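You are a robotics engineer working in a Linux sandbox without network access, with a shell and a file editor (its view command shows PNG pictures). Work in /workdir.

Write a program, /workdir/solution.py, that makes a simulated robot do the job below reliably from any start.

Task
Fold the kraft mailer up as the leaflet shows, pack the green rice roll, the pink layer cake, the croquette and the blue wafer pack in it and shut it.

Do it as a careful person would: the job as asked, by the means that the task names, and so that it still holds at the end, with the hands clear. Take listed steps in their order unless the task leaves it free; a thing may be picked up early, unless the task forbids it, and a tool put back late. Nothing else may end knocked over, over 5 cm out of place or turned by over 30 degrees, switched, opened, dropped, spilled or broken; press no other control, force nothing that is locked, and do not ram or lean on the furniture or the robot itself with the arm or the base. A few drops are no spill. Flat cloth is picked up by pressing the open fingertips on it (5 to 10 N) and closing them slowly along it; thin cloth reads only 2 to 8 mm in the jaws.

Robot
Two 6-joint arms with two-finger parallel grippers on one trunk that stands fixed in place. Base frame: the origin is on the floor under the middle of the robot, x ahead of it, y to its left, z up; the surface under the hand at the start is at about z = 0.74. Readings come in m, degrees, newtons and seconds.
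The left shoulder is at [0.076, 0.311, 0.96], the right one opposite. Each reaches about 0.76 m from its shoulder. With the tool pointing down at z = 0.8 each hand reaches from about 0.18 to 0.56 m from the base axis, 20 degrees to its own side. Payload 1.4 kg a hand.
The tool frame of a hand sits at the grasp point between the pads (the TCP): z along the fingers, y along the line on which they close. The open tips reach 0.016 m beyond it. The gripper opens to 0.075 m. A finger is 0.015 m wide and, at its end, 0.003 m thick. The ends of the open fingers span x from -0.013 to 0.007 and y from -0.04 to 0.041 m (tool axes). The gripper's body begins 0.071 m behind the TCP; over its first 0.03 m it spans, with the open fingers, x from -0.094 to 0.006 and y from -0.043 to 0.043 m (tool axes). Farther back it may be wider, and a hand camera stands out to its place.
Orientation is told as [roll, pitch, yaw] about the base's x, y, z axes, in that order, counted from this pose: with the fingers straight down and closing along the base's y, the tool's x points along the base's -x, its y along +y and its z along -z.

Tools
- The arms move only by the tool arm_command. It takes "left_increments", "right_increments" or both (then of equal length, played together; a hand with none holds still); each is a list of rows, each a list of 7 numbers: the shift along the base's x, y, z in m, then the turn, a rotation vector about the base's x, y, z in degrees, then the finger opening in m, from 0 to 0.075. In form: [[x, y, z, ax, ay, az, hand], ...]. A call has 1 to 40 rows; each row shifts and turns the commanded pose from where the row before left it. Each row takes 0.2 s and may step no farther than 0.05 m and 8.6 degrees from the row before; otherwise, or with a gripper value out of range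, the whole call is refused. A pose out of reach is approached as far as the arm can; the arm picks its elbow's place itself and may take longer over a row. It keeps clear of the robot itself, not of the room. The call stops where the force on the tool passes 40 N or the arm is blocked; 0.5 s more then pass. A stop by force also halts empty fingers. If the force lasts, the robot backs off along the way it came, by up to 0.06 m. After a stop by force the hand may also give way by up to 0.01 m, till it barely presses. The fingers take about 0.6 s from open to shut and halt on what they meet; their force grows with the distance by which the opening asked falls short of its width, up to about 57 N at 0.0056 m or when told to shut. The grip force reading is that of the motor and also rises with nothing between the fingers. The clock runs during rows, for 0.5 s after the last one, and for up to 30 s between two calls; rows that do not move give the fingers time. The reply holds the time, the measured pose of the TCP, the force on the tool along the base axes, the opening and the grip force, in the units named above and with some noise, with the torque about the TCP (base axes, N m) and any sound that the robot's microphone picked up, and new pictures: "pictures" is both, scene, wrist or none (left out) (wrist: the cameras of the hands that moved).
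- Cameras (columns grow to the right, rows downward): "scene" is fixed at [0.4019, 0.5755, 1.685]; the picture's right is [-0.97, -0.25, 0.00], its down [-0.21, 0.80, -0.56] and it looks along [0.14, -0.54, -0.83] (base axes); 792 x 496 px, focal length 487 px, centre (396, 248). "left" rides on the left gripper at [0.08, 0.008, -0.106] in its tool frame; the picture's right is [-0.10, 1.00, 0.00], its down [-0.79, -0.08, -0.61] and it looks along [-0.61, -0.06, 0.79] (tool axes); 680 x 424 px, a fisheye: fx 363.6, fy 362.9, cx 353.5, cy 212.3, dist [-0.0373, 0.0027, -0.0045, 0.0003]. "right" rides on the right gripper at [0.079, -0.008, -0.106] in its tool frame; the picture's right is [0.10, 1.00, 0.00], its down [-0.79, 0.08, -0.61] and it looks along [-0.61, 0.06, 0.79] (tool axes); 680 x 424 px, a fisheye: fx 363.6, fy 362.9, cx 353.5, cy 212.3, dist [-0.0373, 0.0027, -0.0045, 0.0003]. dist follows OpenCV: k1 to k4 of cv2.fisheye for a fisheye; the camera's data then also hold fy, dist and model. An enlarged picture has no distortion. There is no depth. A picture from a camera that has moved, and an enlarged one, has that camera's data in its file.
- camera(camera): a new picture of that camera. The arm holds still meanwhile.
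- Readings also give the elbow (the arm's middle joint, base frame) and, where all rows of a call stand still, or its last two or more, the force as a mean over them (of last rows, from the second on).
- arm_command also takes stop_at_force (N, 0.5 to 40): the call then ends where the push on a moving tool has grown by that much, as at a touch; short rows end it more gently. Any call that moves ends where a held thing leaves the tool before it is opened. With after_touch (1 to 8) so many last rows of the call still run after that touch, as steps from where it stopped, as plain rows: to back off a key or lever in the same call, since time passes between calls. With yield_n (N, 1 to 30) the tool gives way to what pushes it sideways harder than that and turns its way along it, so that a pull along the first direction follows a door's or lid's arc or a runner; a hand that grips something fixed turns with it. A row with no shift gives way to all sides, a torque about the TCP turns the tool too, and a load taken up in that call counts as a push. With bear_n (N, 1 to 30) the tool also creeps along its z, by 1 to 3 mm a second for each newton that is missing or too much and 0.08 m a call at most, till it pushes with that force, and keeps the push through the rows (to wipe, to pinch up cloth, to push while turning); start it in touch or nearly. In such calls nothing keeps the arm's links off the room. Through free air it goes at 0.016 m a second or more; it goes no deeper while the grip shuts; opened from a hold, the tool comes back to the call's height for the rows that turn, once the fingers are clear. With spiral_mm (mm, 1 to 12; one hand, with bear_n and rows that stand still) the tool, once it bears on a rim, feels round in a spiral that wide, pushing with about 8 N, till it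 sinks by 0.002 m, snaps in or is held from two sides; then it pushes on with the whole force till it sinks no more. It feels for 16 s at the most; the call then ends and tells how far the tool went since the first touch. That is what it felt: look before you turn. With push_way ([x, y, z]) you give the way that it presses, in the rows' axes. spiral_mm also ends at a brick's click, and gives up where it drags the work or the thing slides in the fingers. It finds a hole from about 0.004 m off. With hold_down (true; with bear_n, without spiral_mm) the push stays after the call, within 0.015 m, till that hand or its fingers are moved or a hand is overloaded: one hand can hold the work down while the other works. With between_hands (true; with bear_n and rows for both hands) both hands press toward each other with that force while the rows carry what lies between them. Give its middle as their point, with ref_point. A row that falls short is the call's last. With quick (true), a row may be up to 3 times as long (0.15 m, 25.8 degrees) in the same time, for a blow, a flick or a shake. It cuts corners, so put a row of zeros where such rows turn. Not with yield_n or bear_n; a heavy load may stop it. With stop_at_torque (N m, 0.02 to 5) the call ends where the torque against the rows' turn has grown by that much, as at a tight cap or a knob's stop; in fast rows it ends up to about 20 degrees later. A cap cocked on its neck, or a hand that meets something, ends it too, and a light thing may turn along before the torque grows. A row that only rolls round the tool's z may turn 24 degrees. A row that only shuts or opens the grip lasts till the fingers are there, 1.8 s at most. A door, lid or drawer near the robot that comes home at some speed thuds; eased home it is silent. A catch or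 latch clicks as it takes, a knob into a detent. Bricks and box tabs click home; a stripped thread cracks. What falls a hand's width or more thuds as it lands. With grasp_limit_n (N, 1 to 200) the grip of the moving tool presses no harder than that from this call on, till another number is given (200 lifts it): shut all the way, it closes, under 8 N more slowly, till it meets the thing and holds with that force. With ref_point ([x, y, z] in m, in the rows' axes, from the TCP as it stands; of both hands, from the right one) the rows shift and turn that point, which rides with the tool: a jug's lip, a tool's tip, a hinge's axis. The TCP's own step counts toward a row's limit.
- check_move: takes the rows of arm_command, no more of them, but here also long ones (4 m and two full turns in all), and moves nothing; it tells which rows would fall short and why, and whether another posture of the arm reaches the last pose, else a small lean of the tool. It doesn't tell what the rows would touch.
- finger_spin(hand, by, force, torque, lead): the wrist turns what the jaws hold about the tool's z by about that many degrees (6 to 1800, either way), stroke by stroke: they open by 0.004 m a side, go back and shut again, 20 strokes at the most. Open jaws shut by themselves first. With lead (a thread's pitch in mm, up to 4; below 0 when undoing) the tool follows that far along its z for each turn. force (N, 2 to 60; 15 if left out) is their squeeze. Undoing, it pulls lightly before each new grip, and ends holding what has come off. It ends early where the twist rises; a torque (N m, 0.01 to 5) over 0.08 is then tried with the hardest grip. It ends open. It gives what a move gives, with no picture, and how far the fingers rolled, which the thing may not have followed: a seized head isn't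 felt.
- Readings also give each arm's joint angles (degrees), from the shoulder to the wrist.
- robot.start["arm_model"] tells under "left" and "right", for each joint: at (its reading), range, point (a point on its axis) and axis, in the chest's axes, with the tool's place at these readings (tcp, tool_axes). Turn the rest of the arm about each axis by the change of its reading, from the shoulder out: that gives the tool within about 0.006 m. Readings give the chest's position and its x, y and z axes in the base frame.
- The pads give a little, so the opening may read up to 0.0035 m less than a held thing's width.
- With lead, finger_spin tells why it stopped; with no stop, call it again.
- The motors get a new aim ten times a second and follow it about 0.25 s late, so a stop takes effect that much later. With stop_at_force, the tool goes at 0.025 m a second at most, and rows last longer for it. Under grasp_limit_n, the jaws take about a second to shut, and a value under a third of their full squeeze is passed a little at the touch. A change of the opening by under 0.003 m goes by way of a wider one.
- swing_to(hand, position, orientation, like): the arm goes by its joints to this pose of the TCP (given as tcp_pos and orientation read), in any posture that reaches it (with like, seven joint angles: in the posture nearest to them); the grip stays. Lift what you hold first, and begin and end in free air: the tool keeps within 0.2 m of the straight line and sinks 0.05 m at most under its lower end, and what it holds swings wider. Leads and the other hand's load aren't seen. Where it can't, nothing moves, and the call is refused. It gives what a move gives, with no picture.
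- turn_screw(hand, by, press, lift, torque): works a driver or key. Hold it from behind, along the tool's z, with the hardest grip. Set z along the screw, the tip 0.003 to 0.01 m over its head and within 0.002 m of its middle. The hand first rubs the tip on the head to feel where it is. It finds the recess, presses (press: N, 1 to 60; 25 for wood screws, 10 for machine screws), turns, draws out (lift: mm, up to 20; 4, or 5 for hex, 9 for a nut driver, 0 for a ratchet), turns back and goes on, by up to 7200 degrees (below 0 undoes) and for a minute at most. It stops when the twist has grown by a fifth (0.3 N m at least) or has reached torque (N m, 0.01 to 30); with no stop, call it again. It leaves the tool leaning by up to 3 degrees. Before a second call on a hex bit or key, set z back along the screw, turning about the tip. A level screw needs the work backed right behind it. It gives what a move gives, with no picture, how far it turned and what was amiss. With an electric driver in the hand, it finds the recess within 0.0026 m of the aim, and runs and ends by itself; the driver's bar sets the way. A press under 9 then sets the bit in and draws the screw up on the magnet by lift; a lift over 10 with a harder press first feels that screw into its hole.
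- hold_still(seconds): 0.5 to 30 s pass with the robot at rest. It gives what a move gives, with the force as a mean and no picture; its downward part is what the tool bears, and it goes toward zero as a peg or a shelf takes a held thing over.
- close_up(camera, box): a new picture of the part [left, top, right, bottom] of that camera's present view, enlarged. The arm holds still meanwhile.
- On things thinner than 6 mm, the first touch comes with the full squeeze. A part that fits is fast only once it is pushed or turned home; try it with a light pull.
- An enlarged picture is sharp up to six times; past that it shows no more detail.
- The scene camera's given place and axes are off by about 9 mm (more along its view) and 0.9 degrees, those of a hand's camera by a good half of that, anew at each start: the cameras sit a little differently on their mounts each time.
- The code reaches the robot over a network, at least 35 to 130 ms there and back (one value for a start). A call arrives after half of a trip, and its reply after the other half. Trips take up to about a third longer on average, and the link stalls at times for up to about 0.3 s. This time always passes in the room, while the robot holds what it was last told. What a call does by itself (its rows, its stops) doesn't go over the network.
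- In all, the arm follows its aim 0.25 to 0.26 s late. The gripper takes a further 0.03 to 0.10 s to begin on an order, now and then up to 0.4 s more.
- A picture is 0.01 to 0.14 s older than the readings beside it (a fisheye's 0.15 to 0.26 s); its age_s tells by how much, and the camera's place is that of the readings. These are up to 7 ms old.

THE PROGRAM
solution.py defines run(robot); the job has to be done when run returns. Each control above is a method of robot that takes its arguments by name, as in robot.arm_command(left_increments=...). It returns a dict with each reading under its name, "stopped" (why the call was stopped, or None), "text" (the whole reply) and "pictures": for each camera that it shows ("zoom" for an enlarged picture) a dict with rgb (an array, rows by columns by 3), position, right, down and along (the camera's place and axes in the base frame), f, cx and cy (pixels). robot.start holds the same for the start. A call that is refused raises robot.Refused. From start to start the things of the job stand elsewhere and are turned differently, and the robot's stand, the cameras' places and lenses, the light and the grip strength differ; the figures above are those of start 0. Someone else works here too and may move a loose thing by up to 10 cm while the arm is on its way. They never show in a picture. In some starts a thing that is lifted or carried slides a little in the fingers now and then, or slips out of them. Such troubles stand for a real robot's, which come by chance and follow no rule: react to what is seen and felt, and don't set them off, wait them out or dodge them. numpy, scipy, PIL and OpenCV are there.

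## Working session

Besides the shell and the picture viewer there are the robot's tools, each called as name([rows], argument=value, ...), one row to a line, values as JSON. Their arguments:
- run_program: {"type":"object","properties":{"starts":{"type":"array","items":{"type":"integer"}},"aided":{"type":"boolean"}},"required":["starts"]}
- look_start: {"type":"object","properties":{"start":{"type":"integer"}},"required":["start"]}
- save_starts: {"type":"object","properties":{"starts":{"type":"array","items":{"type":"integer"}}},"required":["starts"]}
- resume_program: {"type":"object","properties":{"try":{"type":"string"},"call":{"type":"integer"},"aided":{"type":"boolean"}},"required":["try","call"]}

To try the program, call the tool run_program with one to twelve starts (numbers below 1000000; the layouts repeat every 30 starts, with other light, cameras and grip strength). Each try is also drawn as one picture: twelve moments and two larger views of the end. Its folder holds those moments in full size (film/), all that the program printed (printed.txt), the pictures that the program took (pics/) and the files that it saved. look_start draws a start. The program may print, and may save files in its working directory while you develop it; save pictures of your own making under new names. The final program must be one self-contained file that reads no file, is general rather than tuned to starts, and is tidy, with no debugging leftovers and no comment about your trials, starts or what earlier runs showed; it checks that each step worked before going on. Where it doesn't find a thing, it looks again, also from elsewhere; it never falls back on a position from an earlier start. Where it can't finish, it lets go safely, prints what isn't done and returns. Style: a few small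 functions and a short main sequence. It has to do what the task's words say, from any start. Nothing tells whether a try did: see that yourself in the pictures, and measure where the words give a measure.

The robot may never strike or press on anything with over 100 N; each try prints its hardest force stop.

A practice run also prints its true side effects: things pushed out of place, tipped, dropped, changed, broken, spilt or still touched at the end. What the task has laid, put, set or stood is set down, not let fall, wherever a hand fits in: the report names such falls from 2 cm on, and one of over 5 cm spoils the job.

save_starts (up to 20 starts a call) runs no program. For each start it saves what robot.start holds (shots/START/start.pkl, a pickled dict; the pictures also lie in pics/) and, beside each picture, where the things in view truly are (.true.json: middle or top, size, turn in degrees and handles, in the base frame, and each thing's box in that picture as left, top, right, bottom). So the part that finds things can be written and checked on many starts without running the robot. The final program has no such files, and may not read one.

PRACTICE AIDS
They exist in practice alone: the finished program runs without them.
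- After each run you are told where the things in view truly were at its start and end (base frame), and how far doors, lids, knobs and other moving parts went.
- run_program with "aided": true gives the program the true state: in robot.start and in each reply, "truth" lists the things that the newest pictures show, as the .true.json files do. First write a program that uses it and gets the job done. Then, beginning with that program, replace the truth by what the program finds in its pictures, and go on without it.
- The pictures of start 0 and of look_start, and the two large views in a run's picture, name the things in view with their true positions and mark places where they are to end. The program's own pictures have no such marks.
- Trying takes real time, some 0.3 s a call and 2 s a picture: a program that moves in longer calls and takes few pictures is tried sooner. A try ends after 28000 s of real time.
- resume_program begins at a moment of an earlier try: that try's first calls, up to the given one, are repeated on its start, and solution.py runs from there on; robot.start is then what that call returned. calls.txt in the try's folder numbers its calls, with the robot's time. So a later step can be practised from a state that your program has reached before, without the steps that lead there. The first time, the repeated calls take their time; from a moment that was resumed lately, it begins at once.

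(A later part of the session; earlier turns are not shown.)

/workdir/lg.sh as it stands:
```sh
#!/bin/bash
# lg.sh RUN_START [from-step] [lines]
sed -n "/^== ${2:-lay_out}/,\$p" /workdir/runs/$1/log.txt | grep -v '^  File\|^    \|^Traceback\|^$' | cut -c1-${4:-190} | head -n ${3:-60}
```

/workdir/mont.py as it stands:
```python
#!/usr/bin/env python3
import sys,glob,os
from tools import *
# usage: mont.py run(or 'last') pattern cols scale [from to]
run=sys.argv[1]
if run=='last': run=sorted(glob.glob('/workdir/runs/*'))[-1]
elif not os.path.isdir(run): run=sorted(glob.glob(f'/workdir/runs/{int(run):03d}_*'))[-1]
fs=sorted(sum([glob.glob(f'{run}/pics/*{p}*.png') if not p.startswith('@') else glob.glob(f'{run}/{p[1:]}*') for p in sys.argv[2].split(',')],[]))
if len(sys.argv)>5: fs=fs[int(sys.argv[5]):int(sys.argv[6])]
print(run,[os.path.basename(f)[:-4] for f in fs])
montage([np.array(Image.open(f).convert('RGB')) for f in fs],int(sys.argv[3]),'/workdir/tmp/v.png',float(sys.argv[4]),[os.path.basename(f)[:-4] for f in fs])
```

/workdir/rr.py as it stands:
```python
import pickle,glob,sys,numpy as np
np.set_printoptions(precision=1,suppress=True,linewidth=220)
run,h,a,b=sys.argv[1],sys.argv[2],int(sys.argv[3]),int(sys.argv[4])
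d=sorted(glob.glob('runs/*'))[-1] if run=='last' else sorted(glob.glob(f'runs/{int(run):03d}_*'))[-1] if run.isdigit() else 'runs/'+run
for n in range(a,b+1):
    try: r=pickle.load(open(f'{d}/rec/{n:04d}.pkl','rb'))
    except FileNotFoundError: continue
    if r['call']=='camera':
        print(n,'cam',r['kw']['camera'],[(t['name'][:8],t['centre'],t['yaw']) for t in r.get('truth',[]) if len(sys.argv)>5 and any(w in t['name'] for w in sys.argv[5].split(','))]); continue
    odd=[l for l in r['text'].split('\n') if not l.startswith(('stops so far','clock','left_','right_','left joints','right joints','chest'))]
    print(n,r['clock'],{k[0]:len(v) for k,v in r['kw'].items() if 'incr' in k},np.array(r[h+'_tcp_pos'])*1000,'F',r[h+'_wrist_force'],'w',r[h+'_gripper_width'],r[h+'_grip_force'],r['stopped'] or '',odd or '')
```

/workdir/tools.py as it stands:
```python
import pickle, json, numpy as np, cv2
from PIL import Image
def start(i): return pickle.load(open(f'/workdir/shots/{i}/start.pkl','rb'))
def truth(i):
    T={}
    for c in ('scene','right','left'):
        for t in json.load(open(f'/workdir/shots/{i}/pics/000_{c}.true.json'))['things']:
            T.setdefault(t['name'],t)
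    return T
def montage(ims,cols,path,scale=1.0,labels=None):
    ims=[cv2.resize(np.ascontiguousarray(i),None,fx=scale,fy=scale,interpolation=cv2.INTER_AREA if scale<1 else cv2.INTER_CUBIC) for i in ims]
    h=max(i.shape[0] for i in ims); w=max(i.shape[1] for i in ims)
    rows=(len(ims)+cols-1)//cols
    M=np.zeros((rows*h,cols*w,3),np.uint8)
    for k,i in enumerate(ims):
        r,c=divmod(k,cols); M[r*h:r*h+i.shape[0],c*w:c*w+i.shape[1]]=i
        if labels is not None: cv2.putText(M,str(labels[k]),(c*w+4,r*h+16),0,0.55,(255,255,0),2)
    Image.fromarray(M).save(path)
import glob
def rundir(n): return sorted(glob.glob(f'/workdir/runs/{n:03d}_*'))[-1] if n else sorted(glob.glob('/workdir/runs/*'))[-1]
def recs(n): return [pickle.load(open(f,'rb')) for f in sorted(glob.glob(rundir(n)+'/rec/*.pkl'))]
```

run_program(starts=[0,22,25,29,8,11], aided=true)

```text
start 0: the program ran to its end; ended at 575 s after 335 calls; force stops 2, the hardest at 40 N; side effects: none; picture: runs/079_start0/film.png
truly, at the start (base frame, m): kraft mailer middle [0.464, -0.024, 0.741], turned 63.0 degrees; green rice roll middle [0.519, 0.379, 0.754], turned -67.0 degrees; kraft mailer inside top [0.461, -0.022, 0.742], turned 63.0 degrees; pink layer cake middle [0.595, 0.405, 0.754], turned -76.0 degrees; croquette middle [0.605, -0.408, 0.754], turned 52.0 degrees; blue wafer pack middle [0.539, -0.363, 0.753], turned 61.0 degrees; kraft mailer left wall top middle [0.394, -0.163, 0.741], turned to 0.0 degrees (shut 90.0, open 0.0); kraft mailer left inner wall middle [0.379, -0.193, 0.741], turned to 0.0 degrees (shut 90.0, open 0.0); kraft mailer left outer wall middle [0.409, -0.134, 0.741], turned to -0.0 degrees (shut 90.0, open 0.0); kraft mailer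 left back ear middle [0.335, -0.087, 0.741], turned to 0.0 degrees (shut 90.0, open 0.0); kraft mailer left front ear middle [0.491, -0.166, 0.741], turned to -0.0 degrees (shut 90.0, open 0.0); kraft mailer left lid wing middle [0.257, -0.039, 0.741], turned to 0.0 degrees (shut 90.0, open 0.0); kraft mailer back wall middle [0.385, 0.016, 0.741], turned to -0.0 degrees (shut 90.0, open 0.0); kraft mailer front wall middle [0.544, -0.064, 0.741], turned to 0.0 degrees (shut 90.0, open 0.0); kraft mailer lid middle [0.306, 0.056, 0.741], turned to -0.0 degrees (shut 90.0, open 0.0); snack tray middle [0.557, 0.392, 0.745], turned -71.0 degrees
truly, at the end (base frame, m): kraft mailer middle [0.482, -0.017, 0.741], turned -171.0 degrees; green rice roll middle [0.48, -0.007, 0.763], turned 98.0 degrees; kraft mailer inside top [0.483, -0.021, 0.742], turned -171.0 degrees; pink layer cake middle [0.595, 0.405, 0.754], turned -76.0 degrees; croquette middle [0.605, -0.409, 0.754], turned 52.0 degrees; blue wafer pack middle [0.465, -0.05, 0.751], turned 10.0 degrees; kraft mailer right lid wing middle [0.387, -0.101, 0.861], turned to 0.3 degrees (shut 90.0, open 0.0); kraft mailer tuck flap middle [0.494, -0.093, 0.944], turned to 0.1 degrees (shut 90.0, open 0.0); kraft mailer front wall middle [0.473, 0.043, 0.771], turned to 84.2 degrees (shut 90.0, open 0.0); kraft mailer lid middle [0.492, -0.085, 0.859], turned to -1.4 degrees (shut 90.0, open 0.0); kraft mailer right wall top middle [0.393, -0.031, 0.803], turned to 87.5 degrees (shut 90.0, open 0.0); kraft mailer right inner wall middle [0.396, -0.03, 0.773], turned to 91.8 degrees (shut 90.0, open 0.0); kraft mailer right outer wall middle [0.391, -0.031, 0.772], turned to 89.5 degrees (shut 90.0, open 0.0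); snack tray middle [0.573, -0.386, 0.745], turned 56.0 degrees; kraft mailer back wall middle [0.491, -0.077, 0.772], turned to 85.6 degrees (shut 90.0, open 0.0); kraft mailer left wall top middle [0.571, -0.004, 0.803], turned to 88.4 degrees (shut 90.0, open 0.0)
truly, parts that move: kraft mailer left wall top turns from 90 (shut) to 0 (open) degrees: 0 at the start, -0.2 to 88.5 on the way, 88.4 at the end; kraft mailer left inner wall turns from 90 (shut) to 0 (open) degrees: 0 at the start, -0.1 to 103.5 on the way, 90.9 at the end; kraft mailer left outer wall turns from 90 (shut) to 0 (open) degrees: -0 at the start, -0.1 to 89.8 on the way, 89.5 at the end; kraft mailer left back ear turns from 90 (shut) to 0 (open) degrees: 0 at the start, -20.7 to 172 on the way, 89.5 at the end; kraft mailer left front ear turns from 90 (shut) to 0 (open) degrees: -0 at the start, -77.5 to 171.3 on the way, 89.5 at the end; kraft mailer left lid wing turns from 90 (shut) to 0 (open) degrees: 0 at the start, -1.4 to 0.8 on the way, -1.1 at the end; kraft mailer back wall turns from 90 (shut) to 0 (open) degrees: -0 at the start, -0 to 146.8 on the way, 85.6 at the end; kraft mailer front wall turns from 90 (shut) to 0 (open) degrees: 0 at the start, 0 to 164.3 on the way, 84.2 at the end
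FAILED pack the green rice roll would not go down into the box

start 22: the program ran to its end; ended at 412 s after 200 calls; force stops 0; side effects: none; picture: runs/079_start22/film.png
truly, at the start (base frame, m): kraft mailer middle [0.468, 0.099, 0.741], turned -78.0 degrees; green rice roll middle [0.594, 0.393, 0.754], turned -104.0 degrees; kraft mailer inside top [0.472, 0.1, 0.742], turned -78.0 degrees; pink layer cake middle [0.67, 0.368, 0.754], turned -113.0 degrees; croquette middle [0.533, -0.3, 0.754], turned 156.0 degrees; blue wafer pack middle [0.504, -0.375, 0.753], turned 165.0 degrees; snack tray middle [0.519, -0.337, 0.745], turned 159.0 degrees; kraft mailer left inner wall middle [0.43, 0.285, 0.741], turned to 0.0 degrees (shut 90.0, open 0.0); kraft mailer left wall top middle [0.437, 0.253, 0.741], turned to 0.0 degrees (shut 90.0, open 0.0); kraft mailer left front ear middle [0.359, 0.195, 0.741], turned to -0.0 degrees (shut 90.0, open 0.0); kraft mailer left outer wall middle [0.444, 0.22, 0.741], turned to -0.0 degrees (shut 90.0, open 0.0)
truly, at the end (base frame, m): kraft mailer middle [0.417, -0.092, 0.741], turned 5.0 degrees; green rice roll middle [0.594, 0.393, 0.754], turned -104.0 degrees; kraft mailer inside top [0.416, -0.088, 0.742], turned 5.0 degrees; pink layer cake middle [0.67, 0.368, 0.754], turned -113.0 degrees; croquette middle [0.533, -0.3, 0.754], turned 156.0 degrees; blue wafer pack middle [0.504, -0.375, 0.753], turned 165.0 degrees; kraft mailer tuck flap middle [0.392, 0.168, 0.741], turned to 0.0 degrees (shut 90.0, open 0.0); kraft mailer lid middle [0.4, 0.084, 0.741], turned to 0.0 degrees (shut 90.0, open 0.0); kraft mailer left lid wing middle [0.293, 0.075, 0.741], turned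 to 0.5 degrees (shut 90.0, open 0.0); kraft mailer left front ear middle [0.31, -0.185, 0.758], turned to 0.0 degrees (shut 90.0, open 0.0); snack tray middle [0.519, -0.337, 0.745], turned 159.0 degrees; kraft mailer front wall middle [0.425, -0.175, 0.759], turned to 35.2 degrees (shut 90.0, open 0.0); kraft mailer right lid wing middle [0.506, 0.095, 0.741], turned to 0.7 degrees (shut 90.0, open 0.0); kraft mailer back wall middle [0.408, -0.004, 0.741], turned to -0.0 degrees (shut 90.0, open 0.0); kraft mailer left back ear middle [0.294, -0.016, 0.741], turned to 0.4 degrees (shut 90.0, open 0.0); kraft mailer right back ear middle [0.523, 0.006, 0.741], turned to 0.7 degrees (shut 90.0, open 0.0)
truly, parts that move: kraft mailer left inner wall turns from 90 (shut) to 0 (open) degrees: 0 at the start, 0 to 0 on the way, -0 at the end; kraft mailer left wall top turns from 90 (shut) to 0 (open) degrees: 0 at the start, -0.2 to 0 on the way, -0.2 at the end; kraft mailer left front ear turns from 90 (shut) to 0 (open) degrees: -0 at the start, -0 to 0.1 on the way, 0 at the end; kraft mailer left outer wall turns from 90 (shut) to 0 (open) degrees: -0 at the start, -0 to 0.1 on the way, 0 at the end; kraft mailer left back ear turns from 90 (shut) to 0 (open) degrees: 0 at the start, 0 to 0.6 on the way, 0.4 at the end; kraft mailer front wall turns from 90 (shut) to 0 (open) degrees: 0 at the start, 0 to 85.7 on the way, 35.2 at the end; kraft mailer right inner wall turns from 90 (shut) to 0 (open) degrees: 0 at the start, 0 to 0 on the way, 0 at the end; kraft mailer back wall turns from 90 (shut) to 0 (open) degrees: -0 at the start, -0 to 1.4 on the way, -0 at the end
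FAILED raise_back the back wall could not be lifted off the table

start 25: the program ran to its end; ended at 610 s after 316 calls; force stops 1, the hardest at 40 N; side effects: none; picture: runs/079_start25/film.png
truly, at the start (base frame, m): kraft mailer middle [0.343, -0.188, 0.741], turned 104.0 degrees; green rice roll middle [0.517, 0.177, 0.754], turned 75.0 degrees; kraft mailer inside top [0.34, -0.189, 0.742], turned 104.0 degrees; pink layer cake middle [0.442, 0.203, 0.754], turned 66.0 degrees; croquette middle [0.345, -0.514, 0.754], turned -125.0 degrees; blue wafer pack middle [0.413, -0.557, 0.753], turned -116.0 degrees; kraft mailer left back ear middle [0.286, -0.32, 0.741], turned to 0.0 degrees (shut 90.0, open 0.0); kraft mailer left inner wall middle [0.389, -0.371, 0.741], turned to 0.0 degrees (shut 90.0, open 0.0); kraft mailer left wall top middle [0.381, -0.339, 0.741], turned to -0.0 degrees (shut 90.0, open 0.0); kraft mailer left outer wall middle [0.373, -0.307, 0.741], turned to -0.0 degrees (shut 90.0, open 0.0); kraft mailer left lid wing middle [0.196, -0.334, 0.741], turned to 0.0 degrees (shut 90.0, open 0.0); snack tray middle [0.379, -0.535, 0.745], turned -122.0 degrees; kraft mailer back wall middle [0.257, -0.209, 0.741], turned to -0.0 degrees (shut 90.0, open 0.0); kraft mailer left front ear middle [0.456, -0.278, 0.741], turned to -0.0 degrees (shut 90.0, open 0.0); kraft mailer lid middle [0.172, -0.23, 0.741], turned to -0.0 degrees (shut 90.0, open 0.0); snack tray middle [0.48, 0.19, 0.745], turned 71.0 degrees
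truly, at the end (base frame, m): kraft mailer middle [0.4, -0.174, 0.741], turned -102.0 degrees; green rice roll middle [0.517, 0.177, 0.754], turned 75.0 degrees; kraft mailer inside top [0.404, -0.175, 0.742], turned -102.0 degrees; pink layer cake middle [0.442, 0.203, 0.754], turned 66.0 degrees; croquette middle [0.345, -0.514, 0.754], turned -125.0 degrees; blue wafer pack middle [0.413, -0.557, 0.753], turned -116.0 degrees; kraft mailer right lid wing middle [0.439, -0.292, 0.861], turned to -1.3 degrees (shut 90.0, open 0.0); kraft mailer left inner wall middle [0.438, 0.008, 0.755], turned to -0.9 degrees (shut 90.0, open 0.0); kraft mailer right inner wall middle [0.362, -0.36, 0.742], turned to 0.0 degrees (shut 90.0, open 0.0); kraft mailer right wall top middle [0.369, -0.327, 0.742], turned to 0.1 degrees (shut 90.0, open 0.0); kraft mailer left front ear middle [0.388, -0.08, 0.77], turned to 88.9 degrees (shut 90.0, open 0.0); kraft mailer left wall top middle [0.432, -0.022, 0.743], turned to 21.0 degrees (shut 90.0, open 0.0); snack tray middle [0.379, -0.535, 0.745], turned -122.0 degrees; kraft mailer right back ear middle [0.413, -0.269, 0.77], turned to 87.9 degrees (shut 90.0, open 0.0); kraft mailer right front ear middle [0.351, -0.256, 0.77], turned to 88.6 degrees (shut 90.0, open 0.0); kraft mailer right outer wall middle [0.375, -0.295, 0.741], turned to 0.5 degrees (shut 90.0, open 0.0)
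truly, parts that move: kraft mailer left back ear turns from 90 (shut) to 0 (open) degrees: 0 at the start, -39.4 to 161.7 on the way, 82.4 at the end; kraft mailer left inner wall turns from 90 (shut) to 0 (open) degrees: 0 at the start, -1.3 to 7 on the way, -0.9 at the end; kraft mailer left wall top turns from 90 (shut) to 0 (open) degrees: -0 at the start, -0 to 26.5 on the way, 21 at the end; kraft mailer left outer wall turns from 90 (shut) to 0 (open) degrees: -0 at the start, -1.4 to 8.9 on the way, 0.9 at the end; kraft mailer left lid wing turns from 90 (shut) to 0 (open) degrees: 0 at the start, 0 to 0.8 on the way, 0.4 at the end; kraft mailer back wall turns from 90 (shut) to 0 (open) degrees: -0 at the start, -0.1 to 152.9 on the way, 90.7 at the end; kraft mailer left front ear turns from 90 (shut) to 0 (open) degrees: -0 at the start, -81.9 to 171.9 on the way, 88.9 at the end; kraft mailer lid turns from 90 (shut) to 0 (open) degrees: -0 at the start, -17.4 to 12.7 on the way, -4.5 at the end
FAILED first_side the fingers did not catch the left wall

start 29: the program ran to its end; ended at 519 s after 322 calls; force stops 0; side effects: none; picture: runs/079_start29/film.png
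truly, at the start (base frame, m): kraft mailer middle [0.375, -0.038, 0.741], turned -103.0 degrees; green rice roll middle [0.408, 0.37, 0.754], turned 106.0 degrees; kraft mailer inside top [0.379, -0.039, 0.742], turned -103.0 degrees; pink layer cake middle [0.33, 0.353, 0.754], turned 97.0 degrees; croquette middle [0.596, -0.406, 0.754], turned -125.0 degrees; blue wafer pack middle [0.664, -0.449, 0.753], turned -116.0 degrees; kraft mailer left front ear middle [0.315, 0.093, 0.741], turned to -0.0 degrees (shut 90.0, open 0.0); kraft mailer left wall top middle [0.41, 0.114, 0.741], turned to 0.0 degrees (shut 90.0, open 0.0); kraft mailer left outer wall middle [0.402, 0.082, 0.741], turned to -0.0 degrees (shut 90.0, open 0.0); kraft mailer left inner wall middle [0.417, 0.146, 0.741], turned to 0.0 degrees (shut 90.0, open 0.0); kraft mailer front wall middle [0.289, -0.019, 0.741], turned to 0.0 degrees (shut 90.0, open 0.0); kraft mailer left back ear middle [0.486, 0.055, 0.741], turned to 0.0 degrees (shut 90.0, open 0.0); kraft mailer back wall middle [0.462, -0.058, 0.741], turned to -0.0 degrees (shut 90.0, open 0.0); snack tray middle [0.369, 0.361, 0.745], turned 102.0 degrees; kraft mailer right front ear middle [0.264, -0.131, 0.741], turned to -0.0 degrees (shut 90.0, open 0.0); kraft mailer right inner wall middle [0.333, -0.223, 0.741], turned to 0.0 degrees (shut 90.0, open 0.0)
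truly, at the end (base frame, m): kraft mailer middle [0.426, -0.113, 0.741], turned -153.0 degrees; green rice roll middle [0.481, -0.113, 0.752], turned 29.0 degrees; kraft mailer inside top [0.428, -0.116, 0.742], turned -153.0 degrees; pink layer cake middle [0.33, 0.353, 0.754], turned 97.0 degrees; croquette middle [0.588, -0.399, 0.754], turned -140.0 degrees; blue wafer pack middle [0.587, -0.438, 0.753], turned -140.0 degrees; kraft mailer right lid wing middle [0.357, -0.212, 0.861], turned to 0.1 degrees (shut 90.0, open 0.0); kraft mailer tuck flap middle [0.452, -0.163, 0.945], turned to 0.6 degrees (shut 90.0, open 0.0); kraft mailer lid middle [0.452, -0.163, 0.86], turned to -1.0 degrees (shut 90.0, open 0.0); kraft mailer right wall top middle [0.346, -0.153, 0.803], turned to 88.1 degrees (shut 90.0, open 0.0); kraft mailer right outer wall middle [0.344, -0.154, 0.772], turned to 89.6 degrees (shut 90.0, open 0.0); kraft mailer right inner wall middle [0.349, -0.152, 0.773], turned to 91.2 degrees (shut 90.0, open 0.0); kraft mailer front wall middle [0.399, -0.06, 0.772], turned to 87.4 degrees (shut 90.0, open 0.0); kraft mailer back wall middle [0.452, -0.164, 0.772], turned to 91.0 degrees (shut 90.0, open 0.0); kraft mailer left wall top middle [0.506, -0.072, 0.803], turned to 87.8 degrees (shut 90.0, open 0.0); snack tray middle [0.369, 0.361, 0.745], turned 102.0 degrees
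truly, parts that move: kraft mailer left front ear turns from 90 (shut) to 0 (open) degrees: -0 at the start, -80.3 to 172 on the way, 89.5 at the end; kraft mailer left wall top turns from 90 (shut) to 0 (open) degrees: 0 at the start, -0.1 to 89.2 on the way, 87.8 at the end; kraft mailer left outer wall turns from 90 (shut) to 0 (open) degrees: -0 at the start, -0.1 to 90.3 on the way, 89.6 at the end; kraft mailer left inner wall turns from 90 (shut) to 0 (open) degrees: 0 at the start, 0 to 109.6 on the way, 91.5 at the end; kraft mailer front wall turns from 90 (shut) to 0 (open) degrees: 0 at the start, 0 to 164.4 on the way, 87.4 at the end; kraft mailer left back ear turns from 90 (shut) to 0 (open) degrees: 0 at the start, -25.1 to 170 on the way, 89.5 at the end; kraft mailer back wall turns from 90 (shut) to 0 (open) degrees: -0 at the start, -0 to 148.3 on the way, 91 at the end; kraft mailer right front ear turns from 90 (shut) to 0 (open) degrees: -0 at the start, -80.3 to 171.5 on the way, 89.5 at the end
FAILED pack a hand could not get to where it is needed

start 8: the program ran to its end; ended at 380 s after 217 calls; force stops 0; side effects: none; picture: runs/079_start8/film.png
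truly, at the start (base frame, m): kraft mailer middle [0.48, -0.253, 0.741], turned 55.0 degrees; green rice roll middle [0.423, 0.206, 0.754], turned -32.0 degrees; kraft mailer inside top [0.477, -0.251, 0.742], turned 55.0 degrees; pink layer cake middle [0.47, 0.27, 0.754], turned -41.0 degrees; croquette middle [0.525, -0.572, 0.754], turned 71.0 degrees; blue wafer pack middle [0.448, -0.55, 0.753], turned 80.0 degrees; kraft mailer tuck flap middle [0.266, -0.103, 0.741], turned to -0.0 degrees (shut 90.0, open 0.0); kraft mailer right lid wing middle [0.396, -0.063, 0.741], turned to 0.0 degrees (shut 90.0, open 0.0); kraft mailer lid middle [0.335, -0.151, 0.741], turned to -0.0 degrees (shut 90.0, open 0.0); kraft mailer right back ear middle [0.475, -0.109, 0.741], turned to 0.0 degrees (shut 90.0, open 0.0); kraft mailer left inner wall middle [0.371, -0.408, 0.741], turned to 0.0 degrees (shut 90.0, open 0.0); kraft mailer left lid wing middle [0.273, -0.238, 0.741], turned to 0.0 degrees (shut 90.0, open 0.0); kraft mailer back wall middle [0.407, -0.202, 0.741], turned to -0.0 degrees (shut 90.0, open 0.0); snack tray middle [0.486, -0.561, 0.745], turned 74.0 degrees; snack tray middle [0.446, 0.238, 0.745], turned -36.0 degrees; kraft mailer left wall top middle [0.39, -0.381, 0.741], turned to 0.0 degrees (shut 90.0, open 0.0)
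truly, at the end (base frame, m): kraft mailer middle [0.402, -0.133, 0.741], turned -101.0 degrees; green rice roll middle [0.423, 0.206, 0.754], turned -32.0 degrees; kraft mailer inside top [0.406, -0.133, 0.742], turned -101.0 degrees; pink layer cake middle [0.47, 0.27, 0.754], turned -41.0 degrees; croquette middle [0.525, -0.572, 0.754], turned 71.0 degrees; blue wafer pack middle [0.448, -0.55, 0.753], turned 80.0 degrees; kraft mailer right lid wing middle [0.468, -0.254, 0.857], turned to -1.1 degrees (shut 90.0, open 0.0); kraft mailer right inner wall middle [0.368, -0.319, 0.741], turned to -0.0 degrees (shut 90.0, open 0.0); kraft mailer left lid wing middle [0.507, -0.044, 0.857], turned to 0.5 degrees (shut 90.0, open 0.0); kraft mailer right wall top middle [0.374, -0.286, 0.741], turned to -0.0 degrees (shut 90.0, open 0.0); kraft mailer left inner wall middle [0.437, 0.053, 0.741], turned to -0.0 degrees (shut 90.0, open 0.0); kraft mailer left front ear middle [0.385, -0.038, 0.772], turned to 89.2 degrees (shut 90.0, open 0.0); kraft mailer right back ear middle [0.455, -0.256, 0.768], turned to -29.6 degrees (shut 90.0, open 0.0); kraft mailer right front ear middle [0.306, -0.225, 0.77], turned to -44.0 degrees (shut 90.0, open 0.0); kraft mailer left wall top middle [0.431, 0.021, 0.741], turned to -0.0 degrees (shut 90.0, open 0.0); kraft mailer right outer wall middle [0.38, -0.254, 0.741], turned to 0.1 degrees (shut 90.0, open 0.0)
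truly, parts that move: kraft mailer tuck flap turns from 90 (shut) to 0 (open) degrees: -0 at the start, -0 to 3.6 on the way, 0.3 at the end; kraft mailer right lid wing turns from 90 (shut) to 0 (open) degrees: 0 at the start, -4.7 to 0.8 on the way, -1.1 at the end; kraft mailer lid turns from 90 (shut) to 0 (open) degrees: -0 at the start, -28.4 to 11.5 on the way, -12.4 at the end; kraft mailer right back ear turns from 90 (shut) to 0 (open) degrees: 0 at the start, -65.7 to 1 on the way, -29.6 at the end; kraft mailer left inner wall turns from 90 (shut) to 0 (open) degrees: 0 at the start, 0 to 0 on the way, -0 at the end; kraft mailer left lid wing turns from 90 (shut) to 0 (open) degrees: 0 at the start, 0 to 0.8 on the way, 0.5 at the end; kraft mailer back wall turns from 90 (shut) to 0 (open) degrees: -0 at the start, -0 to 159.7 on the way, 82 at the end; kraft mailer left wall top turns from 90 (shut) to 0 (open) degrees: 0 at the start, 0 to 0 on the way, -0 at the end
FAILED second_ears the right back ear did not stay folded

start 11: the program ran to its end; ended at 353 s after 186 calls; force stops 2, the hardest at 40 N; side effects: none; picture: runs/079_start11/film.png
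truly, at the start (base frame, m): kraft mailer middle [0.358, 0.036, 0.741], turned -78.0 degrees; green rice roll middle [0.494, 0.461, 0.754], turned 170.0 degrees; kraft mailer inside top [0.362, 0.037, 0.742], turned -78.0 degrees; pink layer cake middle [0.475, 0.384, 0.754], turned 161.0 degrees; croquette middle [0.291, -0.329, 0.754], turned -32.0 degrees; blue wafer pack middle [0.33, -0.259, 0.753], turned -23.0 degrees; kraft mailer right front ear middle [0.295, -0.095, 0.741], turned to -0.0 degrees (shut 90.0, open 0.0); kraft mailer front wall middle [0.271, 0.018, 0.741], turned to 0.0 degrees (shut 90.0, open 0.0); kraft mailer left wall top middle [0.326, 0.189, 0.741], turned to 0.0 degrees (shut 90.0, open 0.0); kraft mailer left inner wall middle [0.32, 0.221, 0.741], turned to 0.0 degrees (shut 90.0, open 0.0); kraft mailer right outer wall middle [0.382, -0.085, 0.741], turned to -0.0 degrees (shut 90.0, open 0.0); kraft mailer left outer wall middle [0.333, 0.156, 0.741], turned to -0.0 degrees (shut 90.0, open 0.0); kraft mailer right wall top middle [0.389, -0.117, 0.741], turned to 0.0 degrees (shut 90.0, open 0.0); kraft mailer left back ear middle [0.42, 0.166, 0.741], turned to 0.0 degrees (shut 90.0, open 0.0); kraft mailer right inner wall middle [0.395, -0.15, 0.741], turned to 0.0 degrees (shut 90.0, open 0.0); kraft mailer left front ear middle [0.249, 0.131, 0.741], turned to -0.0 degrees (shut 90.0, open 0.0)
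truly, at the end (base frame, m): kraft mailer middle [0.442, 0.054, 0.741], turned -85.0 degrees; green rice roll middle [0.494, 0.461, 0.754], turned 170.0 degrees; kraft mailer inside top [0.446, 0.055, 0.742], turned -85.0 degrees; pink layer cake middle [0.475, 0.384, 0.754], turned 161.0 degrees; croquette middle [0.292, -0.333, 0.754], turned -31.0 degrees; blue wafer pack middle [0.33, -0.263, 0.753], turned -22.0 degrees; kraft mailer left lid wing middle [0.494, 0.166, 0.861], turned to 0.6 degrees (shut 90.0, open 0.0); kraft mailer right lid wing middle [0.513, -0.046, 0.861], turned to 0.6 degrees (shut 90.0, open 0.0); kraft mailer left inner wall middle [0.425, 0.243, 0.741], turned to -0.1 degrees (shut 90.0, open 0.0); kraft mailer right inner wall middle [0.46, -0.133, 0.747], turned to -1.5 degrees (shut 90.0, open 0.0); snack tray middle [0.311, -0.298, 0.745], turned -28.0 degrees; kraft mailer left wall top middle [0.428, 0.21, 0.741], turned to 0.1 degrees (shut 90.0, open 0.0); kraft mailer left front ear middle [0.402, 0.143, 0.77], turned to 84.8 degrees (shut 90.0, open 0.0); kraft mailer right front ear middle [0.419, -0.038, 0.77], turned to 88.6 degrees (shut 90.0, open 0.0); kraft mailer right wall top middle [0.457, -0.101, 0.742], turned to 11.1 degrees (shut 90.0, open 0.0); kraft mailer left outer wall middle [0.431, 0.177, 0.741], turned to 0.1 degrees (shut 90.0, open 0.0)
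truly, parts that move: kraft mailer right front ear turns from 90 (shut) to 0 (open) degrees: -0 at the start, -81.2 to 172 on the way, 88.6 at the end; kraft mailer front wall turns from 90 (shut) to 0 (open) degrees: 0 at the start, 0 to 164.8 on the way, 91.5 at the end; kraft mailer left wall top turns from 90 (shut) to 0 (open) degrees: 0 at the start, -0.1 to 0.1 on the way, 0.1 at the end; kraft mailer left inner wall turns from 90 (shut) to 0 (open) degrees: 0 at the start, -0.1 to 0 on the way, -0.1 at the end; kraft mailer right outer wall turns from 90 (shut) to 0 (open) degrees: -0 at the start, -0.1 to 6.7 on the way, 0 at the end; kraft mailer left outer wall turns from 90 (shut) to 0 (open) degrees: -0 at the start, -0.1 to 8.8 on the way, 0.1 at the end; kraft mailer right wall top turns from 90 (shut) to 0 (open) degrees: 0 at the start, -0.1 to 11.1 on the way, 11.1 at the end; kraft mailer left back ear turns from 90 (shut) to 0 (open) degrees: 0 at the start, -28.4 to 172 on the way, 88.2 at the end
FAILED first_side a hand was stopped on its way
```

```bash
cd /workdir; for f in runs/079*/log.txt; do echo $f $(grep -E '^scoop|^==|^RETRY|^FAILED' $f | sed 's/scoop //; s/== /|/' | cut -c1-60 | tr '\n' ' '); done
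```

```text
runs/079_start0/log.txt |lay_out 0 |crease_front 20 0 |raise_back 35 0 |turn_round 59 |raise_front 72 RETRY raise_front the left hand missed the panel that it was |first_ears 118 |second_ears 131 |first_side 148 RETRY first_side the fingers did not catch the right wall |second_side 197 |centre_box 210 |pack 216 RETRY pack the blue wafer pack would not go down into the bo RETRY pack a hand was stopped on its way RETRY pack the green rice roll would not go down into the bo FAILED the green rice roll would not go down into the box
runs/079_start11/log.txt |lay_out 0 |crease_front 28 16 0 |raise_back 46 1 |turn_round 70 |raise_front 83 |first_ears 103 |second_ears 121 |first_side 138 RETRY first_side the fingers did not catch the right wall RETRY first_side a hand was stopped on its way RETRY first_side a hand was stopped on its way FAILED a hand was stopped on its way
runs/079_start22/log.txt |lay_out 0 |crease_front 44 1 |raise_back 59 0 0 0 0 RETRY raise_back the back wall could not be lifted off the t 0 0 1 0 RETRY raise_back the back wall could not be lifted off the t 1 1 0 1 RETRY raise_back the back wall could not be lifted off the t FAILED the back wall could not be lifted off the table
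runs/079_start25/log.txt |lay_out 0 |crease_front 28 6 0 4 2 RETRY crease_front the front wall could not be lifted off th 8 RETRY crease_front a hand was stopped on its way 0 |raise_back 112 15 16 22 14 11 12 13 11 15 15 14 20 12 9 |turn_round 181 |raise_front 194 |first_ears 214 |second_ears 227 |first_side 244 RETRY first_side the fingers did not catch the left wall RETRY first_side the fingers did not catch the left wall RETRY first_side the fingers did not catch the left wall FAILED the fingers did not catch the left wall
runs/079_start29/log.txt |lay_out 0 |crease_front 36 0 |raise_back 51 0 |turn_round 75 |raise_front 88 |first_ears 108 |second_ears 121 |first_side 138 |second_side 157 |centre_box 170 |pack 176 RETRY pack the blue wafer pack could not be packed RETRY pack a hand could not get to where it is needed RETRY pack a hand could not get to where it is needed FAILED a hand could not get to where it is needed
runs/079_start8/log.txt |lay_out 0 |crease_front 36 18 0 |raise_back 54 4 |turn_round 78 |raise_front 91 |first_ears 111 |second_ears 124 RETRY second_ears the right back ear did not stay folded RETRY second_ears the right back ear did not stay folded RETRY second_ears the right back ear did not stay folded FAILED the right back ear did not stay folded
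```

```bash
cd /workdir; ./lg.sh 079_start22 raise_back 14 170; python3 rr.py 079_start22 left 64 73 | cut -c1-110; echo; python3 rr.py 079_start0 left 41 49 | cut -c1-110; echo; ./lg.sh 079_start25 crease_front 50 150
```

```text
== raise_back 59
65 l103 0.98 E(412,-92,5) T-E(4,7,0) front 37/46
scoop 0
73 l138 0.95 E(411,-94,5) T-E(5,9,0) front 37/45
scoop 0
81 l140 0.95 E(411,-94,5) T-E(4,8,0) front 36/44
scoop 0
89 l139 0.95 E(411,-94,5) T-E(4,8,1) front 36/44
scoop 0
97 l139 0.95 E(411,-94,5) T-E(4,8,1) front 36/43
RETRY raise_back the back wall could not be lifted off the table
106 l160 r102 s123 0.86 E(414,-95,4) T-E(2,5,-0)
112 l111 0.97 E(413,-92,5) T-E(3,6,0) front 31/36
scoop 0
64 126.3 {'r': 4} [391.6 210.2 849. ] F [2.2, -0.2, 0.1] w 0.0404 0.0  
65 cam left []
66 127.8 {'l': 3} [392.7 183.4 772.3] F [0.4, 0.0, 2.1] w 0.066 0.1  
67 131.3 {'l': 14} [393.6 185.8 764.4] F [-3.4, 1.1, 0.2] w 0.066 0.0  
68 133.9 {'l': 10} [393.3 167.5 758.3] F [3.7, 0.8, -2.2] w 0.0666 1.6  
69 135.6 {'l': 5} [392.9 175.5 778. ] F [4.0, 1.8, -0.7] w 0.0666 0.9  
70 139.4 {'l': 16} [402.1  55.9 967.6] F [-5.7, 1.5, -1.4] w 0.0661 0.0  
71 143.0 {} [402.1  55.8 967.8] F [-1.8, 0.2, -0.1] w 0.0661 0.2  
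72 144.4 {'l': 4} [396.1 153.4 942. ] F [-2.7, -2.0, -3.1] w 0.0661 0.1  
73 cam left []

41 cam left []
42 79.1 {'l': 3} [406.3 167.6 773.6] F [-2.5, -0.1, 3.0] w 0.0654 0.0  
43 82.5 {'l': 14} [408.6 170.  768.8] F [0.5, -0.6, -0.7] w 0.0654 0.1  
44 85.2 {'l': 10} [403.4 153.3 760.8] F [3.1, 2.5, -1.8] w 0.0659 1.4  
45 86.8 {'l': 5} [403.4 163.1 782.4] F [-3.3, 2.9, 0.6] w 0.0659 1.8  
46 90.7 {'l': 16} [406.8  45.6 974.6] F [-7.4, 2.4, -2.4] w 0.0658 0.2  
47 94.3 {} [406.7  45.4 974.8] F [-1.5, 0.6, -1.6] w 0.0657 0.8  
48 95.7 {'l': 4} [401.2 142.2 947.8] F [-0.3, -0.8, -1.9] w 0.0657 0.1  
49 cam left []

== crease_front 28
33 l97 0.84 E(364,-84,173) T-E(1,-2,-1)
scoop 6
41 l124 0.92>0.96 JUMP {'front': -23} E(361,-85,173) T-E(4,-1,-1)
scoop 0
49 l125 0.90>0.96 JUMP {'front': -23} E(361,-85,173) T-E(4,-1,-1)
scoop 4
57 l124 0.90>0.96 JUMP {'front': -23} E(361,-85,173) T-E(4,-1,-1)
scoop 2
65 l125 0.91>0.96 JUMP {'front': -23} E(360,-84,173) T-E(5,-2,-1)
RETRY crease_front the front wall could not be lifted off the table
74 l106 r216 s189 0.93 E(376,-77,171) T-E(4,-5,-1)
79 l105 0.84 E(376,-77,171) T-E(4,-5,-1)
scoop 8
87 l124 0.91>0.96 JUMP {'front': -23} E(377,-80,171) T-E(3,-2,-1)
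  ! 88 stopped in row 7 (left hand): the force on the tool passed its limit at 40 N (the readings 
RETRY crease_front a hand was stopped on its way
97 l151 r205 s204 0.94 E(377,-79,172) T-E(2,-5,-2)
102 l133 0.87 E(378,-74,172) T-E(3,-5,-2)
scoop 0
110 l105 0.98 E(378,-75,172) T-E(3,-4,-2) front 42/41
== raise_back 112
118 r118 0.98 E(377,-78,171) T-E(4,-8,-2) front 35/41
scoop 15
scoop 16
scoop 22
scoop 14
scoop 11
scoop 12
scoop 13
scoop 11
148 r143 0.97 E(378,-76,171) T-E(3,-10,-2)
scoop 15
scoop 15
scoop 14
scoop 20
scoop 12
scoop 9
171 r142 0.97 E(378,-76,171) T-E(4,-9,-2) back 16/15
175 peek E(378,-76,171) T-E(4,-9,-2) back 153/15 lid -17/-0 beL -39/1 beR -39/-0 | tip [-0. 24. 21.] aim [-0. 14. 12.] F [ 1.  5. 13.]
181 l39 r164 0.98 E(379,-75,171) T-E(3,-10,-2) back 90/85 lid -4/4 beL -19/-15 beR -19/-14
== turn_round 181
189 r209 0.96 E(411,-153,240) T-E(0,-11,-1) front 78/78 back 86/86
194 l177 r235 0.96 E(411,-152,241) T-E(0,-11,-2)
== raise_front 194
  ! 195  right hand out of reach, approached as far as the arm can: row 9 (row 9: the arm would meet the robot's body; short by 0.02 m and 
200 l171 0.98 E(403,-160,255) T-E(-1,-10,-2) front 88/90
207 peek E(403,-160,255) T-E(-0,-11,-1) front 165/90 feL -82/1 feR -79/0 | tip [71.  0. 22.] aim [66.  5. 25.] F [ 2. -9. 23.]
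209 r109 0.99 E(401,-161,256) T-E(2,-10,-2) front 98/99 feL -46/-45 feR -45/-44
== first_ears 214
```

```bash
cd /workdir; ./lg.sh 079_start0 turn_round 48 190; ./lg.sh 079_start11 first_side 12 190; ./lg.sh 079_start25 first_ears 24 190; ./lg.sh 079_start8 raise_front 22 190
```

```text
== turn_round 59
67 l172 0.98 E(436,-2,-75) T-E(5,2,-1) front 77/78 back 82/82
72 l201 r192 0.98 E(437,-1,-75) T-E(6,-0,-1)
== raise_front 72
78 r209 0.98 E(423,6,-90) T-E(5,-0,-1) front 90/91 back 78/79
85 peek E(423,6,-90) T-E(9,3,-1) front 164/91 feL -78/0 feR -79/0 | tip [-71.  -3.  19.] aim [-66.   5.  25.] F [-1. -6. 16.]
87 l105 0.95 E(423,7,-90) T-E(9,2,-1) front 118/92 feL -44/-31 feR -44/-20
RETRY raise_front the left hand missed the panel that it was to pinch
98 l179 r164 s162 0.88 E(425,14,-91) T-E(5,-2,-0) feR -44/-24
104 r205 0.96 E(422,2,-89) T-E(4,-3,-1) front 90/90 feR -44/-24
111 peek E(422,2,-89) T-E(6,-2,-1) front 164/90 feL -71/-37 feR -80/-24 | tip [-73.   0.  20.] aim [-66.   5.  25.] F [-3. -7. 16.]
113 l137 0.99 E(420,0,-89) T-E(8,-0,-1) front 98/97 feL -44/-41 feR -46/-45
== first_ears 118
119 r214 0.98 E(421,2,-89) T-E(7,-2,-1) front 90/90
122 peek E(421,2,-89) T-E(7,1,1) back 73/78 beR 162/-9 | tip [52. 55. 21.] aim [51. 50. 17.] F [ 2. -3.  2.]
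124 r140 0.99 E(423,5,-88) T-E(5,-2,-0) beR 83/85
127 peek E(423,5,-88) T-E(5,-3,-0) feR 172/-46 | tip [ 51. -48.  25.] aim [ 51. -45.  27.] F [ 1.  2. -0.]
129 r135 0.99 E(423,5,-88) T-E(5,-3,0) feR 89/85
== second_ears 131
133 l169 r133 0.99 E(422,7,-87) T-E(5,-5,-1)
138 l177 0.98 E(425,5,-88) T-E(3,-3,-1)
141 peek E(425,5,-88) T-E(2,-7,-3) back 52/73 beL 172/-8 | tip [-52.  57.  18.] aim [-51.  53.  18.] F [-2. -2.  2.]
143 l154 1.00 E(424,5,-89) T-E(3,-7,-1) beL 89/86
146 peek E(424,5,-89) T-E(5,-6,-1) back 62/63 feL 171/-43 | tip [-49. -52.  23.] aim [-51. -44.  26.] F [-3. -4. -0.]
148 l120 0.99 E(423,5,-89) T-E(6,-6,-1) feL 89/85
== first_side 148
155 r143 0.97 E(422,3,-89) T-E(7,-4,-1) back 90/90
RETRY first_side the fingers did not catch the right wall
170 l146 r151 s132 0.81 E(426,6,-89) T-E(5,-7,-1) tR 15/-2
180 r133 0.98 E(426,6,-90) T-E(7,-7,-1)
  ! 185 stopped in row 22 (right hand): the held thing left the tool; the commanded pose is now th 
190 peek E(426,6,-90) T-E(9,-7,-0) feR 90/82 beR 90/84 oR 90/90 tR 85/90 iR 95/90 | tip [ 90. -19.   8.] aim [ 89. -15.  10.] F [-0. -1. 13.] 0.006 0
  ! 193  heard: click, click
194 peek E(426,6,-90) T-E(8,-8,-0) feR 90/82 tR 88/90 iR 92/90 | tip [ 91. -21.   7.] aim [ 89. -15.  10.] F [ 1. -2. 16.] 0.0061 2
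== second_side 197
198 l132 0.96 E(427,5,-90) T-E(8,-7,-1) feR 90/82
  ! 206  heard: click, click
207 peek E(427,5,-90) T-E(8,-11,-1) oL 90/90 tL 88/90 iL 92/90 feR 90/82 | tip [-83. -16.   8.] aim [-89. -15.  10.] F [ 0. -2. 15.] 0.0062 2
== centre_box 210
216 l130 r197 s104 0.69 E(443,-2,-90) T-E(6,-6,-1)
== pack 216
pick green rice roll 0.06 (array([500.6, 393.2, 753.5]), -66, np.float64(0.9)) [0.519, 0.379, 0.754] -67.0
pick green rice roll 0.026 (array([501.3, 393.1, 753.5]), -67, np.float64(0.9)) [0.519, 0.379, 0.754] -67.0
228 l115 0.99 E(443,-5,-90) T-E(6,-3,-1)
held green rice roll 0.0277 (array([ 7.3, -1.8,  6.5]), -86, np.float64(0.88))
234 l145 0.99 E(447,-5,-90) T-E(6,-6,-1)
packed green rice roll (array([-38.3,  17.6,  12. ]), -89, np.float64(0.97))
pick blue wafer pack 0.06 (array([ 539.1, -356.9,  753.5]), 63, np.float64(0.91)) [0.539, -0.363, 0.753] 61.0
== first_side 138
145 r174 0.74>0.92 JUMP {'back': 23} E(431,49,-85) T-E(4,9,0) back 91/116 beL 92/90
RETRY first_side the fingers did not catch the right wall
160 l111 r169 s198 0.84 E(433,53,-84) T-E(4,3,0) feL 84/84 tR 11/-0
  ! 164 stopped in row 18 (left hand): the force on the tool passed its limit at 40 N (the reading 
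RETRY first_side a hand was stopped on its way
  ! 166  left hand out of reach, approached as far as the arm can: row 3 (row 3: the arm would meet the robot's body; short by 0.006 m and 
173 l157 r175 s188 0.84 E(435,51,-85) T-E(5,3,1) tR 11/0
  ! 177 stopped in row 18 (left hand): the force on the tool passed its limit at 40 N (the reading 
RETRY first_side a hand was stopped on its way
  ! 179  left hand out of reach, approached as far as the arm can: row 4 (row 4: the arm would meet the robot's body; short by 0.014 m and 
186 l141 r174 s199 0.84 E(438,50,-85) T-E(4,4,0) tR 11/1
== first_ears 214
215 l189 0.97 E(403,-159,256) T-E(-0,-12,-2) front 89/91
218 peek E(403,-159,256) T-E(-1,-14,-4) back 77/85 beL 162/-17 | tip [-54.  52.  22.] aim [-51.  47.  16.] F [-1. -0.  0.]
220 l143 0.99 E(403,-162,255) T-E(-2,-11,-3) beL 82/87
223 peek E(403,-162,255) T-E(-2,-10,-2) feL 172/-46 | tip [-49. -49.  23.] aim [-51. -44.  27.] F [ 2.  8. -1.]
225 l126 0.99 E(404,-164,255) T-E(-3,-8,-2) feL 89/85
== second_ears 227
229 l123 r148 0.97 E(404,-164,255) T-E(-3,-8,-2)
234 r142 0.95 E(405,-163,256) T-E(-2,-9,-2)
  MISS 234 right 0.015 [ -22.   14.  118.   36.   60. -118.]
237 peek E(405,-163,256) T-E(0,-6,-0) back 69/79 beR 172/-18 | tip [53. 55. 19.] aim [51. 50. 17.] F [ 1. -1.  4.]
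  MISS 237 right 0.014 [ -19.   10.  145.    7.   48. -118.]
239 r199 0.99 E(403,-161,257) T-E(2,-8,-2) beR 88/86
  MISS 239 right 0.010 [ -21.    2.  144.   21.   51. -118.]
242 peek E(403,-161,257) T-E(3,-8,-2) feR 172/-45 | tip [ 53. -45.  25.] aim [ 51. -44.  27.] F [ 2.  8. -3.]
244 r142 0.99 E(404,-161,256) T-E(1,-9,-1) feR 89/85
== first_side 244
251 l147 0.97 E(406,-161,257) T-E(-1,-9,-2) back 91/90 beR 91/90
RETRY first_side the fingers did not catch the left wall
266 l156 r127 s180 0.93 E(406,-165,257) T-E(-0,-6,-2) tL 18/-0 beR 88/94
276 l136 0.98 E(404,-164,258) T-E(1,-7,-2)
RETRY first_side the fingers did not catch the left wall
291 l157 r153 s177 0.93 E(405,-167,259) T-E(-1,-6,-2) tL 20/3
301 l136 0.98 E(403,-166,259) T-E(1,-8,-2)
== raise_front 91
97 l179 0.94 E(406,-135,257) T-E(2,-3,-1) front 88/90 beR -28/-6
104 peek E(406,-135,257) T-E(3,-3,-1) front 165/90 feL -81/-0 beL -36/-10 feR -78/1 beR -28/-6 | tip [71. -1. 22.] aim [66.  5. 25.] F [ 3. -9. 19.]
106 r63 0.96 E(408,-134,257) T-E(1,-4,-1) front 98/97 feL -46/-44 beL -36/-10 feR -44/-45
  ! 110  left hand out of reach, approached as far as the arm can: row 7 (row 7: the arm would meet the other arm; short by 0.014 m and 0.0
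== first_ears 111
112 l196 0.95 E(406,-131,257) T-E(3,-7,-1) front 89/91 beR -28/-7
115 peek E(406,-131,257) T-E(3,-7,-1) beL -36/-10 | tip [-51.  52.  25.] aim [-51.  46.  15.] F [-3. -4.  2.]
117 l145 0.93 E(407,-133,257) T-E(2,-5,-1) beL -36/86
120 peek E(407,-133,257) T-E(2,-5,-0) feL 172/-45 beL -36/86 beR -28/-5 | tip [-49. -50.  27.] aim [-51. -45.  27.] F [-1.  4. -0.]
122 l117 0.93 E(407,-134,257) T-E(2,-4,-0) feL 89/86 beL -36/86
== second_ears 124
126 l121 r137 0.95 E(405,-136,257) T-E(3,-2,-1) beL -36/86
131 r119 0.98>0.98 JUMP {'back': -15} E(402,-133,258) T-E(2,-4,-1) back 88/69 beL -35/86
  MISS 131 right 0.015 [ -19.   15.  125.   25.   54. -118.]
134 peek E(402,-133,258) T-E(7,-5,-1) back 82/69 beR -31/-9 | tip [51. 58. 20.] aim [51. 55. 18.] F [ 1. -3.  1.]
  MISS 134 right 0.009 [ -16.    4.  144.   13.   49. -118.]
136 r97 0.91>0.95 JUMP {'back ear R': -113} E(403,-135,257) T-E(5,-3,-0)
  MISS 136 right 0.010 [ -17.   12.  136.   14.   49. -118.]
139 peek E(403,-135,257) T-E(5,-2,-0) beR -36/-29 | tip [51. 56. 22.] aim [51. 48. 16.] F [ 2. -4.  3.]
  MISS 139 right 0.010 [ -17.    4.  146.   11.   49. -118.]
141 r89 0.90>0.96 JUMP {'back ear R': -128} E(401,-134,257) T-E(7,-3,-0)
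```

```bash
cd /workdir; python3 rr.py 079_start25 left 251 258 | cut -c1-120; python3 rr.py 079_start25 right 251 258 | cut -c1-120; echo; python3 rr.py 079_start29 left 145 153 | cut -c1-120;  python3 rr.py 079_start29 right 145 153 | cut -c1-120; echo; python3 rr.py 079_start0 right 155 162 | cut -c1-120; python3 rr.py 079_start0 right 181 187 | cut -c1-120;  python3 mont.py runs/079_start0 @ov/0087,@ov/0085,@ov/0155,@ov/0170_r 2 0.8
```

```text
251 cam left []
252 492.9 {'l': 14} [456.2  60.9 774.1] F [-1.4, 0.0, 1.8] w 0.0 42.5  
253 494.0 {'r': 3} [456.1  60.5 774.3] F [0.5, -0.4, 1.7] w 0.0 41.9  
254 495.0 {'l': 2} [444.   25.4 765.8] F [-5.2, 2.6, 2.1] w 0.0 42.5  
255 496.3 {'r': 3} [443.7  25.  765.9] F [-1.5, 0.8, 1.1] w 0.0 43.4  
256 501.3 {'l': 22} [400.6 -97.  781.3] F [-2.4, 4.5, 0.3] w 0.0136 0.1  
257 502.9 {'l': 3} [401.9 -99.5 782.2] F [0.0, -0.6, 0.7] w 0.0016 29.4  
258 504.1 {'l': 3} [401.4 -99.3 782.1] F [-0.8, 3.7, 1.0] w 0.0244 0.0  
251 cam left []
252 492.9 {'l': 14} [ 392.3 -258.2  776.8] F [-2.8, -1.0, 7.1] w 0.0011 56.0  
253 494.0 {'r': 3} [ 391.8 -266.2  777.2] F [-0.3, 1.6, 1.0] w 0.0011 56.2  
254 495.0 {'l': 2} [ 391.6 -267.3  777.1] F [1.9, 0.8, 0.4] w 0.0011 56.3  
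255 496.3 {'r': 3} [ 392.6 -260.1  777.5] F [-0.2, -2.9, 3.0] w 0.0011 55.6  
256 501.3 {'l': 22} [ 392.8 -259.4  777.4] F [-2.1, -0.7, 4.8] w 0.0011 56.2  
257 502.9 {'l': 3} [ 392.8 -259.2  777.4] F [-1.1, -0.9, 5.8] w 0.0011 56.3  
258 504.1 {'l': 3} [ 392.8 -259.2  777.4] F [-1.1, -1.5, 6.3] w 0.0011 55.7  

145 cam left []
146 292.3 {'l': 15} [410.7 238.3 773.1] F [0.4, 0.0, 2.2] w 0.0 40.8  
147 293.5 {'r': 3} [410.3 238.2 772.8] F [1.0, 0.5, 0.2] w 0.0 40.8  
148 294.5 {'l': 2} [411.3 200.1 763.8] F [0.5, 1.2, 1.5] w 0.0 41.1  
149 295.7 {'r': 3} [410.8 199.5 763.6] F [0.3, 2.1, 1.4] w 0.0 41.4  
150 300.7 {'l': 22} [409.2  71.4 772.4] F [0.0, 0.7, 0.4] w 0.0154 10.1  
151 302.8 {'l': 3} [410.1  75.7 772.4] F [-2.3, 0.6, 2.1] w 0.0059 28.5  
152 303.8 {'l': 2} [410.   75.6 772.3] F [-1.7, 1.7, 2.2] w 0.0058 12.8  
153 305.9 {'l': 5} [409.4  76.4 768.5] F [-2.6, 1.1, 15.7] w 0.0062 10.6  ['heard: click, click']
145 cam left []
146 292.3 {'l': 15} [439.9 -94.6 781.5] F [-0.1, -0.3, 7.3] w 0.0009 54.9  
147 293.5 {'r': 3} [ 441.1 -103.4  784. ] F [4.0, 2.9, -0.4] w 0.0009 55.2  
148 294.5 {'l': 2} [ 441.6 -105.3  783.5] F [2.1, 1.3, -0.1] w 0.0009 55.2  
149 295.7 {'r': 3} [440.5 -96.3 781.8] F [-4.8, -4.6, 6.1] w 0.0009 55.5  
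150 300.7 {'l': 22} [440.7 -96.3 781.6] F [-2.2, -1.6, 7.1] w 0.0009 54.5  
151 302.8 {'l': 3} [440.9 -96.5 781.5] F [-3.2, -2.4, 7.1] w 0.0011 54.8  
152 303.8 {'l': 2} [440.9 -96.5 781.5] F [-2.8, -2.7, 7.5] w 0.0011 55.3  
153 305.9 {'l': 5} [441.  -96.5 781.4] F [-2.5, -2.1, 7.3] w 0.0007 55.3  ['heard: click, click']

155 cam right []
156 308.9 {'r': 15} [ 410.8 -249.1  768.6] F [-0.1, 0.9, 0.8] w 0.0001 44.3  
157 310.2 {'l': 3} [ 410.6 -249.   768.7] F [0.2, 0.0, 0.9] w 0.0001 43.6  
158 311.2 {'r': 2} [ 410.  -207.4  757.4] F [0.7, -1.1, 1.7] w 0.0001 43.5  
159 312.4 {'l': 3} [ 409.8 -207.3  757.4] F [-0.5, -1.0, 1.1] w 0.0001 43.8  
160 317.6 {'r': 22} [406.4 -88.6 769.4] F [1.0, -1.5, 0.2] w 0.014 0.1  
161 319.7 {'r': 3} [409.  -86.6 769.2] F [1.0, 0.9, 0.9] w 0.0015 29.9  
162 321.1 {'l': 4} [409.  -86.6 769.2] F [0.1, 0.4, 0.0] w 0.0015 29.6  
181 356.7 {'r': 15} [ 413.4 -242.3  766.2] F [-0.9, 0.2, 1.8] w 0.0 42.6  
182 358.0 {'l': 3} [ 413.1 -241.9  766.3] F [0.4, -0.2, 1.0] w 0.0 43.0  
183 359.0 {'r': 2} [ 414.5 -203.3  758.1] F [1.5, -1.3, 1.7] w 0.0 42.8  
184 360.2 {'l': 3} [ 414.5 -203.4  758.2] F [-0.5, 0.4, 1.5] w 0.0 43.4  
185 365.8 {'r': 22} [411.3 -84.6 770.2] F [-0.7, -0.9, -0.2] w 0.0144 0.1 stopped in row 22 (right hand): the held thing
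186 366.6 {'r': 1} [409.1 -87.5 766.4] F [0.8, 0.4, -1.0] w 0.0144 0.0  
187 368.3 {'r': 3} [409.5 -88.  766.4] F [0.7, 1.1, 0.2] w 0.0058 29.8  
runs/079_start0 ['0085_peek', '0087_left', '0155_right', '0170_right']
```

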